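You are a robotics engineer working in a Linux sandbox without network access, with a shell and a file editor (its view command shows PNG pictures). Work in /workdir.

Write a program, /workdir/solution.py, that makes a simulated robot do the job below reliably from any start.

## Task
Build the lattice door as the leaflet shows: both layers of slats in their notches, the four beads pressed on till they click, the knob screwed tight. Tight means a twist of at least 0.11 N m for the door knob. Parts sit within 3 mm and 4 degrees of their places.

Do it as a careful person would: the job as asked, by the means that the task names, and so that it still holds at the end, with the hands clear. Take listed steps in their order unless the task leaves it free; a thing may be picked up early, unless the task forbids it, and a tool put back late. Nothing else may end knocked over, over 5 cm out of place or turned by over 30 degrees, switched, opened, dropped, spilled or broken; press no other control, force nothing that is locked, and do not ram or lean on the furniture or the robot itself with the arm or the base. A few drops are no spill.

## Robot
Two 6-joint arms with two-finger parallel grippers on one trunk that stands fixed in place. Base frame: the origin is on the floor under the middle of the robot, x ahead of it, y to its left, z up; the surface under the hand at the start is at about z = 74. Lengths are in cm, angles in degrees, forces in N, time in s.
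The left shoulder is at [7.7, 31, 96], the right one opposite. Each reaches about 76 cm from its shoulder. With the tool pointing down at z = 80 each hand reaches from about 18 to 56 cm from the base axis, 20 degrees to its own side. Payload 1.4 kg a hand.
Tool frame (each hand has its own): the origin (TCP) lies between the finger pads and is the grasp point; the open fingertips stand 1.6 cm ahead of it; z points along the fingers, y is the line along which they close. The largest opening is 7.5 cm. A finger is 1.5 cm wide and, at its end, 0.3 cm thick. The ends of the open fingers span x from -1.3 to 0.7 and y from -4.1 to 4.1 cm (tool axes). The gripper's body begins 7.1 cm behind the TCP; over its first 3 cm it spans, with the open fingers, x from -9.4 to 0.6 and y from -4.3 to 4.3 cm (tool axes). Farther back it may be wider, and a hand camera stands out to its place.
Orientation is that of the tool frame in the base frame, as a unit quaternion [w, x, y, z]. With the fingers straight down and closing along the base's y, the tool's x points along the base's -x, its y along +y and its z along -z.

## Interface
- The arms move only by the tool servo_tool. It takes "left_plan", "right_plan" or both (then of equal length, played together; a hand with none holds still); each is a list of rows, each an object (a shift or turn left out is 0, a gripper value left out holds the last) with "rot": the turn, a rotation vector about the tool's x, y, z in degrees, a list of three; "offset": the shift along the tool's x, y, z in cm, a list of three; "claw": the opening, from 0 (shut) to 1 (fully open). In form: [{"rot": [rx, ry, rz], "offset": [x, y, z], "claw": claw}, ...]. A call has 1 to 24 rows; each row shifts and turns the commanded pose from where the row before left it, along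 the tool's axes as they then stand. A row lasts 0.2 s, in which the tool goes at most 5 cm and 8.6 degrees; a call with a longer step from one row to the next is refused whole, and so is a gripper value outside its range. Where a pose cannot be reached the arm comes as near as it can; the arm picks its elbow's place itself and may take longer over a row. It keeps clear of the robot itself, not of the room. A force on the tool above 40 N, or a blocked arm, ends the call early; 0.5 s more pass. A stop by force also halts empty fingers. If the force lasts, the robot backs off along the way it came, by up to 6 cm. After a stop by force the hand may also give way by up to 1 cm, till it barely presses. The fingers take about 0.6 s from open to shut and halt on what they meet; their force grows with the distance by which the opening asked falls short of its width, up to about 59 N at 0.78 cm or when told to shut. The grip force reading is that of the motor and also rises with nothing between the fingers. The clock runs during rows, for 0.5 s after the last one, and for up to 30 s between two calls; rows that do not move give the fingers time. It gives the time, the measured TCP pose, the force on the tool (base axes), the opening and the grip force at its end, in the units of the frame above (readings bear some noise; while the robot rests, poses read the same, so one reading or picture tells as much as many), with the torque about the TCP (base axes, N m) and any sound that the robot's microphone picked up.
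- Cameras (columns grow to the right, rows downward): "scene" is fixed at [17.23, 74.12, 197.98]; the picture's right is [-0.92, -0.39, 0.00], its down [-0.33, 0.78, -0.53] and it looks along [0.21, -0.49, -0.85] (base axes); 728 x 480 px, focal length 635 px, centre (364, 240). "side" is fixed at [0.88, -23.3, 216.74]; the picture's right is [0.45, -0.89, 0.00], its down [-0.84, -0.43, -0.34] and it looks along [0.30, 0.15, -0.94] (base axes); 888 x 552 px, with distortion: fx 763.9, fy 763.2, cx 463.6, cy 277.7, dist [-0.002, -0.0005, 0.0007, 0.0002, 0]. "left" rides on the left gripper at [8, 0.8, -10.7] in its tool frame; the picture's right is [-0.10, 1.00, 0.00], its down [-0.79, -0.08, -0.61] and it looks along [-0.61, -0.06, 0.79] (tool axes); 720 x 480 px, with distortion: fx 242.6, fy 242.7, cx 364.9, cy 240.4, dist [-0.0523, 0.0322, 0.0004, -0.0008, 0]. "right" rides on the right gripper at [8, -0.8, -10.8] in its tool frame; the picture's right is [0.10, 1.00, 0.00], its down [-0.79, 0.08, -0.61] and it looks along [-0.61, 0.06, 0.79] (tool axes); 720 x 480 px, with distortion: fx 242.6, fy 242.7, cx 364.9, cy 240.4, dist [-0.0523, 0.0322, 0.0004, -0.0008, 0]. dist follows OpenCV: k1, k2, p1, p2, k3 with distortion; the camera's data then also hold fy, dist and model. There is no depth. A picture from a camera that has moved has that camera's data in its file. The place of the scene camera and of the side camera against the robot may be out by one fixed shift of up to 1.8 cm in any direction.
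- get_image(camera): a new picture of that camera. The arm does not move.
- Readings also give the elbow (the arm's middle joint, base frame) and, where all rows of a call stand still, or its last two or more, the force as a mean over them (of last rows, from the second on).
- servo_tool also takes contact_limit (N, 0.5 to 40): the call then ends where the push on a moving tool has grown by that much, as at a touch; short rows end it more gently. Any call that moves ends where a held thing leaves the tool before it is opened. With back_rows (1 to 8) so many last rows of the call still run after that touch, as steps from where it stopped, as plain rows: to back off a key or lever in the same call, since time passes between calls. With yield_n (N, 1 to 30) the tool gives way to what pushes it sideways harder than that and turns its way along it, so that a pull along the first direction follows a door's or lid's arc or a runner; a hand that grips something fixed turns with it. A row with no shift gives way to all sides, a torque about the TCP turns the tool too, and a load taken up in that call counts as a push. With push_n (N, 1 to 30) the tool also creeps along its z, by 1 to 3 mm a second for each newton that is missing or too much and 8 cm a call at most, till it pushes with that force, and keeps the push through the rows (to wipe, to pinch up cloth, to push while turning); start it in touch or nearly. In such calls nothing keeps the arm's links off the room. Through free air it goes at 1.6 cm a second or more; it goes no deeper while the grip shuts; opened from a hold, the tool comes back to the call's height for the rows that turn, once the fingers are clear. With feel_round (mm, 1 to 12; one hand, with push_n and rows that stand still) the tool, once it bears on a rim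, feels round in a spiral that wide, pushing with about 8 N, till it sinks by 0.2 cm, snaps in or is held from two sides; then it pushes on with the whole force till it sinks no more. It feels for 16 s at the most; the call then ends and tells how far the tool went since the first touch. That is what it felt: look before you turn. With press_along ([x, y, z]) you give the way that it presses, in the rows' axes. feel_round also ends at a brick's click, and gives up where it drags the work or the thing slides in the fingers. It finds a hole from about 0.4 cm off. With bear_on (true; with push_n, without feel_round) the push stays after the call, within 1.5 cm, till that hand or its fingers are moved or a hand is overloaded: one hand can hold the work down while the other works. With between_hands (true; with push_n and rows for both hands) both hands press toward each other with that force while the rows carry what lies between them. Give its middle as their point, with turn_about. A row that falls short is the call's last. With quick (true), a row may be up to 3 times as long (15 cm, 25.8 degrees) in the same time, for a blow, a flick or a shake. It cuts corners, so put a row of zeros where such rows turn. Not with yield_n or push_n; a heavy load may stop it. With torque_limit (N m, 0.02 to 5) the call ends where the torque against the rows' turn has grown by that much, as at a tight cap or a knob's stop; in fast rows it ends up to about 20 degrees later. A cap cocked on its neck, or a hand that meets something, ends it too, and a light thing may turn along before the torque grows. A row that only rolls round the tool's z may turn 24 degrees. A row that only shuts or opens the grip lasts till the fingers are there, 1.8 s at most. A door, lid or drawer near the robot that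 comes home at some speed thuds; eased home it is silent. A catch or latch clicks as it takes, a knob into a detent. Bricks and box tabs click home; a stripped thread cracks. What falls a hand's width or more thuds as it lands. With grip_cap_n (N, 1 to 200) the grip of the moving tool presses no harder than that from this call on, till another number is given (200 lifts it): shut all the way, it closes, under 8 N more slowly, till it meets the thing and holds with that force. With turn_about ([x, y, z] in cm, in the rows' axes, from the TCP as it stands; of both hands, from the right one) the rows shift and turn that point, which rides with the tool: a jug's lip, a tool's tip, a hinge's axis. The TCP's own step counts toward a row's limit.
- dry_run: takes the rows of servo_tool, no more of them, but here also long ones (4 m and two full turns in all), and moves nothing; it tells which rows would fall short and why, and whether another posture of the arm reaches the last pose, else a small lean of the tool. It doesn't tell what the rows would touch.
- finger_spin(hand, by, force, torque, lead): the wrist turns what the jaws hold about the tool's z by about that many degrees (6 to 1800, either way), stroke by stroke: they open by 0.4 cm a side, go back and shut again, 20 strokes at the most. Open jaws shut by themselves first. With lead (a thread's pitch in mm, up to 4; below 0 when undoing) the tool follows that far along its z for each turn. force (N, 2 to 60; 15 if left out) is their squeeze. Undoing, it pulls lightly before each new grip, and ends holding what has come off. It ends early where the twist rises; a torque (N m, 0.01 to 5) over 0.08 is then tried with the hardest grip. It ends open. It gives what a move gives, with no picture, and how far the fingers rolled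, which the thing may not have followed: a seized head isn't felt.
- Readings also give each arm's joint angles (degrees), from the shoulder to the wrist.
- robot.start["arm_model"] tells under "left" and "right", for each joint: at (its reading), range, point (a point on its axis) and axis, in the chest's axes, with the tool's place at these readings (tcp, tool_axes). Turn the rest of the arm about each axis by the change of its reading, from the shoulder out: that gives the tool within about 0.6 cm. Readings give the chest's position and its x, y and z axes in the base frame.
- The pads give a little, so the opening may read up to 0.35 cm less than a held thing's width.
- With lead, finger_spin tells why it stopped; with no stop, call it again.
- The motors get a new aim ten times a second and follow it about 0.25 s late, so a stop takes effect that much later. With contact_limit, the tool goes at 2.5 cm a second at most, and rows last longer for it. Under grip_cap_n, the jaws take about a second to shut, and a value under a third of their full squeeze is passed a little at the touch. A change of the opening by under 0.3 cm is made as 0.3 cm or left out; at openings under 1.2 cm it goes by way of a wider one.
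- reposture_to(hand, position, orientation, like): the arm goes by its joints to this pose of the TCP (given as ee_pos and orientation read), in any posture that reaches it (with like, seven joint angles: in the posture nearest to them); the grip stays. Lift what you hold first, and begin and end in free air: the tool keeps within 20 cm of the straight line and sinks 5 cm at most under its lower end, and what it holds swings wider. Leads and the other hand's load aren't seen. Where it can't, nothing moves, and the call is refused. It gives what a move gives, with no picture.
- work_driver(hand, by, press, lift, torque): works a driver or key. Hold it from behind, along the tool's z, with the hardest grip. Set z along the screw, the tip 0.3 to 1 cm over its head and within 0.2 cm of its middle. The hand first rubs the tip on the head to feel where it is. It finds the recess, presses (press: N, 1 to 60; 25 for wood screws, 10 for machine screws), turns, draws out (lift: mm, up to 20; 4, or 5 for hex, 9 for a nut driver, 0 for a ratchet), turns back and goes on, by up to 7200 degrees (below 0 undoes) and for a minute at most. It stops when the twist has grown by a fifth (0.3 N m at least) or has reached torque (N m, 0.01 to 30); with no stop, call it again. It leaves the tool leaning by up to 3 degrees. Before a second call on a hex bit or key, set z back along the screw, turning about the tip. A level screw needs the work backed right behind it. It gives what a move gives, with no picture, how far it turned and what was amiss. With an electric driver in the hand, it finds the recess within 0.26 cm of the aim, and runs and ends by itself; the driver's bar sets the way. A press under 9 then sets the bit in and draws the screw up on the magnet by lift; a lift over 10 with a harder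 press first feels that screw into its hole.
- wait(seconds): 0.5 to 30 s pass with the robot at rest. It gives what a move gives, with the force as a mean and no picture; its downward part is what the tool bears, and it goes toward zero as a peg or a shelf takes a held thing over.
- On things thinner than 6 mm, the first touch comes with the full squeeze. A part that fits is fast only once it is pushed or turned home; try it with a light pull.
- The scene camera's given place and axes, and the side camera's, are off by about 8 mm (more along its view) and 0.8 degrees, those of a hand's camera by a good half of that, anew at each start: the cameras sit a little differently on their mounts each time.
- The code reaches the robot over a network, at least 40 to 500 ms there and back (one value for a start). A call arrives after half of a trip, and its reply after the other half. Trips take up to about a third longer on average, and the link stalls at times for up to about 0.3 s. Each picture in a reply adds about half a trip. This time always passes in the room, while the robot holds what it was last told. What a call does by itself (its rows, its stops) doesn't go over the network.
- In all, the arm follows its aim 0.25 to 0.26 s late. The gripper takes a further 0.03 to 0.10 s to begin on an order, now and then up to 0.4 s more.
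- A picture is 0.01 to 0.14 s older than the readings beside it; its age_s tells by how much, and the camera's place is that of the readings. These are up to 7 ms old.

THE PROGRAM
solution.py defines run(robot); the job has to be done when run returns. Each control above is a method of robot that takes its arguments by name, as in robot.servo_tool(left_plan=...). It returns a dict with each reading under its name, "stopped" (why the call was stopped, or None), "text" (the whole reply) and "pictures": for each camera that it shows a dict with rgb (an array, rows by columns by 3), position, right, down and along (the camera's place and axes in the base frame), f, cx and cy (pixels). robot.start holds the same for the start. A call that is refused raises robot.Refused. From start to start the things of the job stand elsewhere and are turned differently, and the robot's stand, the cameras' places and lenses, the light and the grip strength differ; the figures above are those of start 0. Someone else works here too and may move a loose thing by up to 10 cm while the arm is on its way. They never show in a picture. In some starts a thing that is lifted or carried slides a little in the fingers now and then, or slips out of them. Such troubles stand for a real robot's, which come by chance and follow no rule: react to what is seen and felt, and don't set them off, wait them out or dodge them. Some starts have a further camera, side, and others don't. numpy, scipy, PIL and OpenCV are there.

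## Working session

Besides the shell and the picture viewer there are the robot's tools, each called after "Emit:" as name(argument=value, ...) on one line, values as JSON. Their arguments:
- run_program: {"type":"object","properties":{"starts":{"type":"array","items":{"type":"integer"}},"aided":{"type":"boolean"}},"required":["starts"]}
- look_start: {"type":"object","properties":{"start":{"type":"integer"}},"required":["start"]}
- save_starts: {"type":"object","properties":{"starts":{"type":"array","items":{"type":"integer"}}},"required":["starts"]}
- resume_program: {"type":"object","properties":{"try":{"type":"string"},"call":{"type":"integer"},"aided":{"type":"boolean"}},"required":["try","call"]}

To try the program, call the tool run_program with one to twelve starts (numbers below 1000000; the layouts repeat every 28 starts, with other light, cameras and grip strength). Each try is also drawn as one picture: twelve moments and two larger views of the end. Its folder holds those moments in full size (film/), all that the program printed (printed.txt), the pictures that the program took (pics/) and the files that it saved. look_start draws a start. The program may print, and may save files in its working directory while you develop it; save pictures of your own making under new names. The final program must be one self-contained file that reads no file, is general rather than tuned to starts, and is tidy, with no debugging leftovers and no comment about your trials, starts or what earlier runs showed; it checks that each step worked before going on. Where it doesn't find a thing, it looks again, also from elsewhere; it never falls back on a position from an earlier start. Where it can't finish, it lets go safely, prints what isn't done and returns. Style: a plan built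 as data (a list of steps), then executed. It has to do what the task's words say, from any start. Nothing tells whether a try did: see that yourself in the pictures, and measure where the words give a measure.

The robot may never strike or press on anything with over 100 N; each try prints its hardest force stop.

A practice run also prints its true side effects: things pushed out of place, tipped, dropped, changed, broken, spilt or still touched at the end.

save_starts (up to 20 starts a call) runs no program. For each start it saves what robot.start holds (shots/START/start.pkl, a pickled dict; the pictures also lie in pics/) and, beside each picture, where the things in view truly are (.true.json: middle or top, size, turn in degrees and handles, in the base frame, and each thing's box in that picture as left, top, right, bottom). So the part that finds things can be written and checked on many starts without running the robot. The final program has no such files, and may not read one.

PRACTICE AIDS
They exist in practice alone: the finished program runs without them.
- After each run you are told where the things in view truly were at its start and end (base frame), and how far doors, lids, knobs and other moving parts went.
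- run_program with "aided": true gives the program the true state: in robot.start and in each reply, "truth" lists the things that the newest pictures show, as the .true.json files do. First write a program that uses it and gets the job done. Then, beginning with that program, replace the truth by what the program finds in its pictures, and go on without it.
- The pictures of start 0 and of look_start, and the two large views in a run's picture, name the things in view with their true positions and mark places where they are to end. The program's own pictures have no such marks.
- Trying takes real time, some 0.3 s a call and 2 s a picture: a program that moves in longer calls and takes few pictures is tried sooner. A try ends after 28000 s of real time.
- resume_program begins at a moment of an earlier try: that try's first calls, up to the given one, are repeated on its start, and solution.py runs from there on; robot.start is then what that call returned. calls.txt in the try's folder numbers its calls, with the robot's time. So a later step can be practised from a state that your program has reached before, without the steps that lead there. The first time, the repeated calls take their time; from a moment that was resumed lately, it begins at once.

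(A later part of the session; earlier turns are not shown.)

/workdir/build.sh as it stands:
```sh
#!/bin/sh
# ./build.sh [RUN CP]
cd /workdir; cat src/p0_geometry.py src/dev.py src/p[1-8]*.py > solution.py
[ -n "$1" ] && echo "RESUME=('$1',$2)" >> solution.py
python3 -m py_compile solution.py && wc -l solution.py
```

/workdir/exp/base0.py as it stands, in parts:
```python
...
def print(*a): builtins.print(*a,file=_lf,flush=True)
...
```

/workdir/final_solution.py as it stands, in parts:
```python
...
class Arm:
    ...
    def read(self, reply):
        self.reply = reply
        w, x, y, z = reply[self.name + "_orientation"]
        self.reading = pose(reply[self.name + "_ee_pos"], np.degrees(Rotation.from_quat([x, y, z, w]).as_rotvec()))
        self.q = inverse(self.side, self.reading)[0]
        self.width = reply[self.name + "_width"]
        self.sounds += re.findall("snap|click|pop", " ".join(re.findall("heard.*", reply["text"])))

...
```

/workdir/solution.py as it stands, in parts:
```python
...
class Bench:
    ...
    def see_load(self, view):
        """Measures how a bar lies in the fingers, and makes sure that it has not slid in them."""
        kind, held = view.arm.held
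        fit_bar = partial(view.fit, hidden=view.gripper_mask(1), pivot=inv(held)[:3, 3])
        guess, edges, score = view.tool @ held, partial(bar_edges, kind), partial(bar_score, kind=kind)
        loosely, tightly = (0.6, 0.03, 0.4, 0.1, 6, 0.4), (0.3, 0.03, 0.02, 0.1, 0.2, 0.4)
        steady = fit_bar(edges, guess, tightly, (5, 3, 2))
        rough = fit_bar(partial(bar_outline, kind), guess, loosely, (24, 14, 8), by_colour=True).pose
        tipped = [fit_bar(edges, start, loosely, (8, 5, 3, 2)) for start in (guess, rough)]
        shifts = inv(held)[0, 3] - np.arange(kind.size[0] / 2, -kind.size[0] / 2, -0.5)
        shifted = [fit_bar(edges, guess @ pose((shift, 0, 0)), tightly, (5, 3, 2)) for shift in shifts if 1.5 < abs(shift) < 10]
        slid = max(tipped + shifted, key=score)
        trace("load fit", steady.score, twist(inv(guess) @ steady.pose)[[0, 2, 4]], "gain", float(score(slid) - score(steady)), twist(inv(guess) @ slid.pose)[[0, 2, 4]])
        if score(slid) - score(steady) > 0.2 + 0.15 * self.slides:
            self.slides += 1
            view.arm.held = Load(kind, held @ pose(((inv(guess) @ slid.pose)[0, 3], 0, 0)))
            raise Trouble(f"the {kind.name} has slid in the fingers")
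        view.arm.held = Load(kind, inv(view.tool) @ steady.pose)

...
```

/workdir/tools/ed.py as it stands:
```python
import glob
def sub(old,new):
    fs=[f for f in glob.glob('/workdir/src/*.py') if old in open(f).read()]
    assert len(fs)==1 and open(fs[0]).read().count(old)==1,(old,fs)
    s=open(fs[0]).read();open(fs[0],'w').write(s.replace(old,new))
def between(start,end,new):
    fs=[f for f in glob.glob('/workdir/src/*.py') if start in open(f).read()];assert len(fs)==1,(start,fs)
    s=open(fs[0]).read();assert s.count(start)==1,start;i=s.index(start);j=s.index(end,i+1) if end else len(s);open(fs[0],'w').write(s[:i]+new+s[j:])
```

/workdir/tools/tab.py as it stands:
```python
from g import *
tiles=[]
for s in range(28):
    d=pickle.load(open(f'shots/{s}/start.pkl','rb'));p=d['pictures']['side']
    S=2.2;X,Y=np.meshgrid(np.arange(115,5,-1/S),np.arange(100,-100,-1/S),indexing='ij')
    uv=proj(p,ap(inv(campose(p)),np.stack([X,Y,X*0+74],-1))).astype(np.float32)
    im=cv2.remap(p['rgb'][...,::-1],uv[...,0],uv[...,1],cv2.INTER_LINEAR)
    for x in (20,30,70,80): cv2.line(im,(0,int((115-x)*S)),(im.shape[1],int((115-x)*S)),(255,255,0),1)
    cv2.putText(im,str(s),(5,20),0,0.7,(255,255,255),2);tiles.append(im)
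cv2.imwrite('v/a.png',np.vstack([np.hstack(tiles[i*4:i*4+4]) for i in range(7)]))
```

```bash
cd /workdir; cat exp/tab.py; grep -h "^knob fit" runs/051_start*/log.txt | wc -l; sed -n 1000,1016p runs/051_start330/log.txt | cut -c1-220; sed -n 628,640p runs/051_start330/calls.txt | cut -c1-200; ./build.sh; echo "RESUME=('051_start330',16,'regain')" >> solution.py
```

```text
exec(open('/workdir/tools/off.py').read())
import os
K=[]
def trace(*a):
    if a[0]=='knob fit':K.append(round(a[4],2))
runs=sorted(r for r in glob.glob('/workdir/runs/0[34]*_start*') if os.path.exists(r+'/cp_0.pkl') and r.split('/')[-1][:3] in('034','035','036','038','039','040','042','046'))
for run in runs[int(sys.argv[1])::2]:
        L=open(run+'/log.txt').read().split('CHECKPOINT')[0]
        if 'TROUBLE' in L: continue
        arms,views=load(run,only=range(1,30))
        d=pickle.load(open(run+'/cp_0.pkl','rb'))
        for a,e in zip(arms,d['errors']):a.errors=e
        door=Door();door.pose=d['door']
        wide=[v for v in views if v.name=='left'][:6]+[v for v in views if v.name=='right'][:6]
        K.clear();t0=time.time();t=Table(wide,door)
        miss=[k[0] for k,p in d['parts'] if not any(f.kind.name==k[0] and norm(f.pose[:2,3]-p[:2,3])<0.6 for f in t.parts)]
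        print(run[-12:],len(t.parts),miss,K,'tall %.0f/%.0f'%((t.to_tall==0).sum()/16,(d['table']['to_tall']==0).sum()/16),'top',int((t.top^d['table']['top']).sum()/16),'%.0fs'%(time.time()-t0),flush=True)
121
CHECKPOINT 16 call 626 t 1124.70
costs [52.41]
===== knob [-12.8   0. ] lying knob [41.68 54.32] 10.47 left [ 1.24 -0.    1.59 -0.   42.   -0.  ] SPOT knob [37.  32.5] -90.00
right t 1130 at [ 28.38 -44.74  94.74] lag [ 0.38  0.25 -0.27] [ 0.11 -0.07 -0.08] w 0.00 
left t 1135 at [42.14 53.09 82.75] lag [-0.05 -0.09  0.16] [ 0.11  0.26 -0.08] w 3.47 
view 150 left
knob fit lying knob [-0.18 -0.09  0.07] contrast 1.55 [3718, 5232, 5233, 4550, 4547, 4549, 5231]
left t 1136 at [42.16 53.32 77.37] lag [0.13 0.01 0.27] [ 0.39  0.32 -0.3 ] w 3.47 
left t 1138 at [42.16 53.29 75.94] lag [ 0.13 -0.02  0.34] [ 0.29  0.11 -0.2 ] w 3.47 
left t 1139 at [42.17 53.31 75.92] lag [0.13 0.   0.67] [ 0.23  0.02 -0.18] w 3.47 
left t 1140 at [42.29 53.42 75.93] lag [0.26 0.11 0.68] [ 0.38 -0.02 -0.51] w 2.36 
STOPPED 634 stopped in row 6 (left hand): the held thing left the tool; the commanded pose is now the measured one
left t 1142 at [41.95 53.15 82.27] lag [-0.08 -0.16 -0.31] [-0.38  0.13  0.35] w 0.00 stopped in row 6 (left hand): the held thing left the tool; the commanded pose is now the measured one
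TROUBLE screw the knob tight it__
    self.bench, self.place, self.grasp = bench, place, bench.fetch(place)
                                                       ~~~~~~~~~~~^^^^^^^
  File "solution.py", line 1599, in fetch
628 1134.7 s servo_tool
629 1134.8 s get_image
630 1136.3 s servo_tool
631 1138.1 s servo_tool
632 1139.3 s servo_tool
633 1140.4 s servo_tool
634 1142.5 s servo_tool
635 1143.3 s servo_tool
636 1144.4 s servo_tool
637 1145.4 s servo_tool
638 1146.2 s servo_tool
639 1147.3 s servo_tool
640 1151.9 s servo_tool
2036 solution.py
```

Emit:
resume_program(try="051_start330", call=636)

```text
start 330: the program ran to its end; ended at 1590 s after 260 calls; force stops 0; side effects: none; picture: runs/052_start330/film.png
truly, at the start (base frame, cm): door frame middle [41.9, 0.6, 75.8], turned -6.0 degrees; long slat middle [51.8, 24.1, 74.4], turned 1.0 degrees; medium slat middle [68.7, 32.2, 74.4], turned 178.0 degrees; medium slat middle [45.6, 28.7, 74.4], turned -1.0 degrees; short slat middle [41.2, 33.0, 74.4], turned -3.0 degrees; short slat middle [63.6, 8.3, 74.4], turned 70.0 degrees; long slat middle [43.5, -22.5, 74.4], turned -1.0 degrees; medium slat middle [30.3, -35.7, 74.4], turned -95.0 degrees; medium slat middle [44.7, -28.2, 74.4], turned 178.0 degrees; short slat middle [40.9, -37.5, 74.4], turned -17.0 degrees; short slat middle [64.5, -28.0, 74.4], turned 3.0 degrees; long bead middle [49.0, 37.7, 74.5], turned 3.0 degrees; short bead middle [68.5, 46.2, 74.5], turned -117.0 degrees; long bead middle [58.4, -52.3, 74.5], turned 24.0 degrees; short bead middle [61.5, -38.2, 74.5], turned -95.0 degrees; door knob middle [41.5, 53.8, 75.2], turned 113.0 degrees
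truly, at the end (base frame, cm): door frame middle [41.5, 0.9, 75.8], turned -6.0 degrees; long slat middle [41.1, 1.0, 76.1], turned -51.0 degrees; medium slat middle [44.2, 3.5, 76.1], turned 129.0 degrees; medium slat middle [38.6, 4.0, 75.2], turned 39.0 degrees; short slat middle [36.0, 7.2, 75.2], turned 39.0 degrees; short slat middle [47.3, 6.0, 76.1], turned -51.0 degrees; long slat middle [41.1, 0.9, 75.2], turned 40.0 degrees; medium slat middle [38.0, -1.6, 76.1], turned 129.0 degrees; medium slat middle [43.7, -2.2, 75.2], turned -140.0 degrees; short slat middle [46.2, -5.3, 75.2], turned 40.0 degrees; short slat middle [35.0, -4.2, 76.1], turned 130.0 degrees; long bead middle [42.1, 10.9, 77.1], turned -6.0 degrees; short bead middle [51.1, 0.0, 77.1], turned 174.0 degrees; long bead middle [40.2, -9.0, 77.1], turned -5.0 degrees; short bead middle [31.2, 1.9, 77.1], turned -5.0 degrees; door knob middle [28.4, 2.2, 78.3], turned -156.0 degrees
The lattice door is built.
```

```bash
cd /workdir; grep -n -E "knob|RAKE|TROUBLE|tight|HEARD" runs/052_start330/log.txt | cut -c1-200 | head -40
```

```text
31:knobs [(10.3, array([46.18, 58.11]))]
32:knob fit upturned knob [-0.73 -0.5   0.  ] contrast 1.58 [2011, 2075, 1927, 1927, 1931, 1999, 2001, 1928]
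34:===== knob [-12.8   0. ] upturned knob [45.45 57.61]
35:RAKE left Kind(name='upturned knob', size=(2.45, 2.45, 3.3)) 27.52 [48.14 59.11 78.  ] [ 0.28  0.19 -0.94] [-4.85 -2.8   0.  ]
39:knob fit upturned knob [-0.08  0.24  0.  ] contrast 1.47 [5419, 5718, 5151, 5143, 5211, 5220, 5212, 5145]
71:knobs [(10.1, array([42.77, 55.85]))]
72:knob fit lying knob [-0.41 -0.22 33.54] contrast 1.58 [856, 839, 862, 862, 836, 841, 839, 859]
74:===== knob [-12.8   0. ] lying knob [42.36 55.62] 5.91 left [   0.61    0.      1.77   15.69    0.   -179.32] SPOT lying knob [47. 30.] 90.00
78:knob fit lying knob [  0.07   0.16 361.41] contrast 1.58 [4031, 4117, 4459, 4459, 4047, 4046, 4041, 4460]
90:===== knob [-12.8   0. ] lying knob [47. 30.] 10.48 left [ 1.24 -0.    1.59 -0.   42.   -0.  ] SPOT knob [37.  32.5] -90.00
94:knob fit lying knob [-0.76  0.18 -1.77] contrast 1.51 [2684, 2973, 4152, 4151, 3533, 3532, 1845, 4150]
107:===== knob [-12.8   0. ] knob [37.  32.5] 0.96 left [ 0.25 -0.    3.15 -0.    0.   -0.  ]
110:knob fit knob [-0.29  0.07  0.  ] contrast 1.61 [2760, 2575, 2026, 2033, 2091, 2074, 2088, 2030]
301:tight [0.09 0.04 0.16 0.44] [ 0.08  0.    0.13  0.12  0.27 41.7 ]
```

View /workdir/runs/052_start330/film.png

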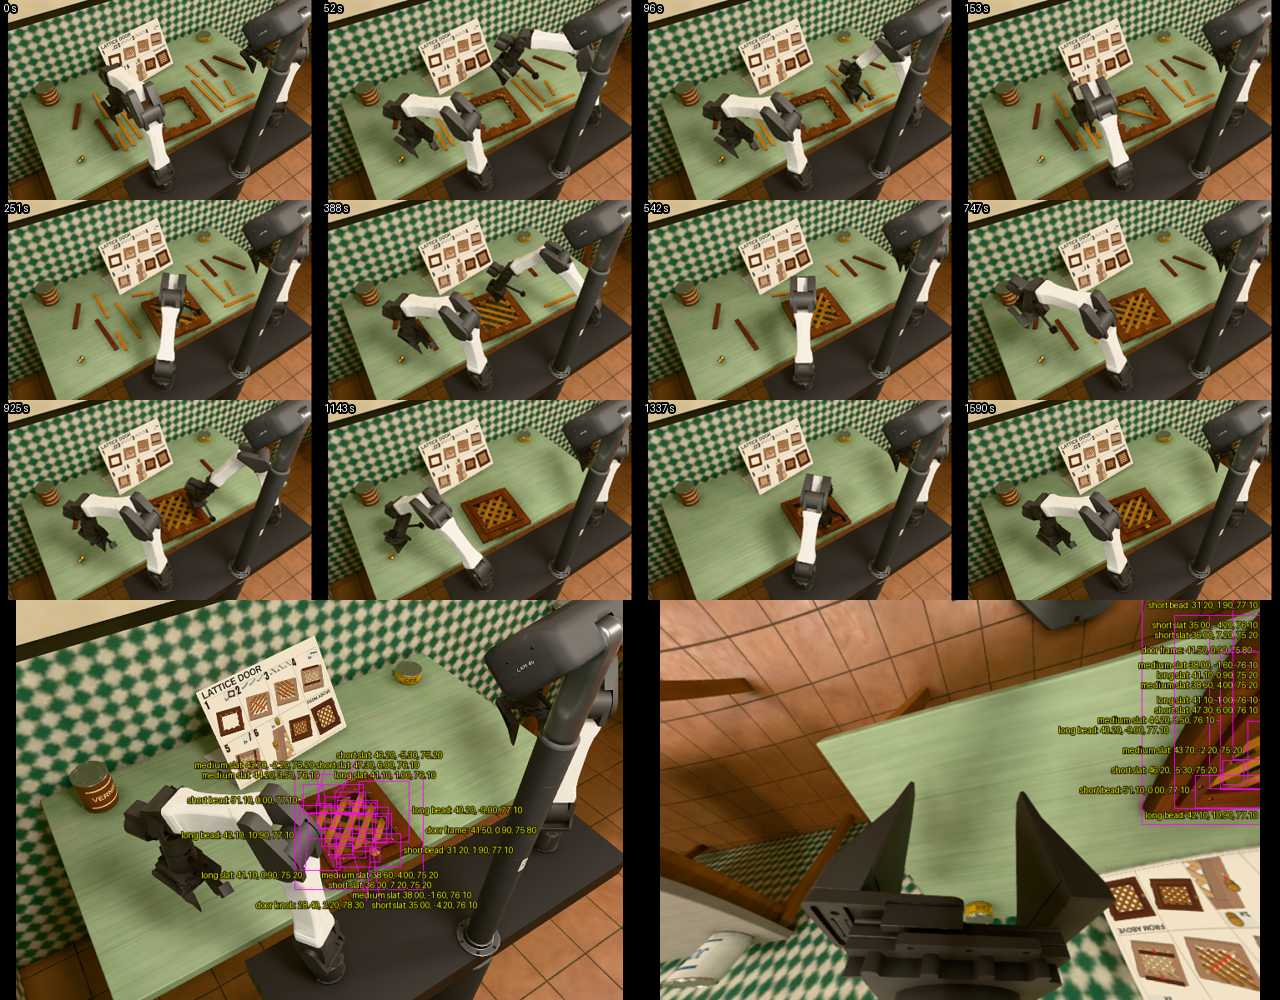

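```bash
cd /workdir; cat > exp/lf.py <<'E'
import glob,re,numpy as np
rows=[]
for f in sorted(glob.glob('/workdir/runs/04[0-9]_*/log.txt')+glob.glob('/workdir/runs/05*_*/log.txt')):
    L=open(f).read().split('\n')
    for i,l in enumerate(L):
        m=re.match(r'load fit ([\d.]+) .* gain ([-\d.]+)',l)
        if m:
            nxt=next((x for x in L[i+1:] if x.startswith(('CHECKPOINT','<run_path>','=====') )),'')
            imm=L[i+1].startswith('TROUBLE')
            rows.append((float(m.group(1)),float(m.group(2)),imm,f.split('/')[-2],i+1,nxt[:90]))
print(len(rows))
for r in sorted(rows)[:60]:print(r)
E
python3 exp/lf.py
```

```text
1147
(0.23, 0.74, True, '042_start223', 506, '<run_path>.Trouble: the medium slat has slid in the fingers')
(0.28, 0.18, False, '051_start335', 880, '<run_path>.Trouble: the short bead does not find its pins')
(0.35, 0.57, True, '051_start331', 552, '<run_path>.Trouble: the medium slat has slid in the fingers')
(0.38, 0.64, True, '051_start330', 901, '<run_path>.Trouble: the short bead has slid in the fingers')
(0.4, 0.66, True, '050_start318', 1127, '<run_path>.Trouble: the short bead has slid in the fingers')
(0.46, 0.38, True, '040_start218', 930, '<run_path>.Trouble: the short bead has slid in the fingers')
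(0.51, 0.04, False, '042_start227', 670, 'CHECKPOINT 12 call 457 t 776.20')
(0.51, 0.53, True, '051_start334', 917, '<run_path>.Trouble: the short bead has slid in the fingers')
(0.52, 0.0, False, '051_start335', 830, 'CHECKPOINT 13 call 535 t 1051.10')
(0.52, 0.56, True, '051_start329', 318, '<run_path>.Trouble: the short slat has slid in the fingers')
(0.53, 0.23, True, '040_start220', 1084, '<run_path>.Trouble: the short bead has slid in the fingers')
(0.53, 0.57, True, '040_start205', 662, '<run_path>.Trouble: the long bead has slid in the fingers')
(0.56, 0.08, False, '042_start227', 735, 'CHECKPOINT 13 call 488 t 825.60')
(0.56, 0.15, False, '051_start334', 607, 'CHECKPOINT 10 call 408 t 763.30')
(0.57, 0.0, False, '042_start227', 783, 'CHECKPOINT 14 call 519 t 874.60')
(0.61, 0.03, False, '040_start212', 837, 'CHECKPOINT 15 call 536 t 1064.70')
(0.62, 0.01, False, '042_start228', 880, 'CHECKPOINT 15 call 557 t 963.80')
(0.62, 0.11, False, '042_start232', 922, 'CHECKPOINT 14 call 600 t 1016.10')
(0.63, 0.03, False, '040_start218', 774, 'CHECKPOINT 12 call 505 t 848.60')
(0.63, 0.08, False, '042_start227', 832, 'CHECKPOINT 15 call 551 t 931.10')
(0.64, -0.01, False, '040_start219', 927, 'CHECKPOINT 15 call 590 t 1019.30')
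(0.64, 0.01, False, '042_start231', 760, 'CHECKPOINT 14 call 489 t 854.80')
(0.64, 0.01, False, '051_start334', 803, 'CHECKPOINT 13 call 543 t 1012.30')
(0.64, 0.1, False, '040_start221', 910, 'CHECKPOINT 14 call 606 t 1042.60')
(0.64, 0.41, True, '042_start230', 331, '<run_path>.Trouble: the short slat has slid in the fingers')
(0.65, 0.4, True, '040_start219', 311, '<run_path>.Trouble: the short slat has slid in the fingers')
(0.66, 0.01, False, '051_start329', 878, 'CHECKPOINT 15 call 571 t 1123.10')
(0.66, 0.03, False, '040_start219', 766, 'CHECKPOINT 12 call 486 t 828.90')
(0.66, 0.07, False, '042_start222', 604, 'CHECKPOINT 10 call 405 t 695.00')
(0.66, 0.15, False, '040_start215', 842, 'CHECKPOINT 13 call 551 t 959.40')
(0.66, 0.16, False, '042_start222', 706, 'CHECKPOINT 11 call 478 t 821.30')
(0.66, 0.17, False, '040_start218', 480, '<run_path>.Trouble: the upper medium slat does not lie in its notches')
(0.66, 0.38, True, '040_start220', 701, '<run_path>.Trouble: the short slat has slid in the fingers')
(0.67, -0.26, False, '040_start212', 692, 'CHECKPOINT 12 call 444 t 877.60')
(0.67, -0.01, False, '051_start324', 989, 'CHECKPOINT 15 call 649 t 1303.50')
(0.67, 0.01, False, '051_start335', 735, 'CHECKPOINT 12 call 469 t 919.10')
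(0.67, 0.06, False, '040_start218', 625, 'CHECKPOINT 10 call 399 t 667.50')
(0.67, 0.06, False, '040_start221', 962, 'CHECKPOINT 15 call 647 t 1120.80')
(0.68, 0.01, False, '051_start330', 540, 'CHECKPOINT 10 call 342 t 623.60')
(0.68, 0.03, False, '042_start230', 978, 'CHECKPOINT 15 call 638 t 1180.80')
(0.68, 0.04, False, '042_start226', 861, '<run_path>.Trouble: the short bead does not find its pins')
(0.68, 0.15, False, '042_start226', 857, '<run_path>.Trouble: the short bead does not find its pins')
(0.69, 0.01, False, '040_start221', 914, 'CHECKPOINT 14 call 606 t 1042.60')
(0.69, 0.01, False, '042_start222', 818, 'CHECKPOINT 13 call 551 t 947.70')
(0.69, 0.02, False, '051_start331', 900, 'CHECKPOINT 15 call 577 t 1051.70')
(0.69, 0.28, False, '051_start333', 387, 'CHECKPOINT 5 call 255 t 497.30')
(0.7, -0.07, False, '040_start220', 905, 'CHECKPOINT 12 call 633 t 1192.50')
(0.7, -0.04, False, '051_start328', 591, 'CHECKPOINT 12 call 386 t 666.50')
(0.71, -0.24, False, '051_start327', 775, 'CHECKPOINT 13 call 500 t 960.20')
(0.71, -0.03, False, '051_start326', 927, 'CHECKPOINT 15 call 601 t 1238.20')
(0.71, 0.0, False, '042_start230', 836, 'CHECKPOINT 12 call 539 t 997.00')
(0.71, 0.11, False, '042_start227', 409, 'CHECKPOINT 7 call 273 t 453.90')
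(0.71, 0.32, False, '042_start232', 364, 'CHECKPOINT 5 call 236 t 405.50')
(0.72, -0.05, False, '042_start223', 974, 'CHECKPOINT 12 call 623 t 1059.10')
(0.72, -0.01, False, '040_start213', 843, 'CHECKPOINT 12 call 538 t 978.70')
(0.72, -0.01, False, '040_start219', 880, 'CHECKPOINT 14 call 560 t 969.60')
(0.72, 0.02, False, '051_start330', 805, 'CHECKPOINT 13 call 522 t 943.30')
(0.72, 0.03, False, '042_start223', 1022, 'CHECKPOINT 13 call 655 t 1111.80')
(0.72, 0.05, False, '042_start232', 739, 'CHECKPOINT 12 call 494 t 848.60')
(0.73, -0.03, False, '042_start229', 834, 'CHECKPOINT 15 call 542 t 953.10')
```

```bash
cd /workdir; cat > /tmp/e.py <<'E'
exec(open('/workdir/tools/ed.py').read())
sub('''        if score(slid) - score(steady) > 0.2 + 0.15 * self.slides:''','''        if max(score(slid) - score(steady), 0.6 - steady.score) > 0.2 + 0.15 * self.slides:''')
E
python3 /tmp/e.py; ./build.sh; tail -3 solution.py
```

```text
2036 solution.py
    else:
        print("The lattice door is built.")
    carry_out(Step("clear the hands", Bench.withdraw), bench, troubles)
```

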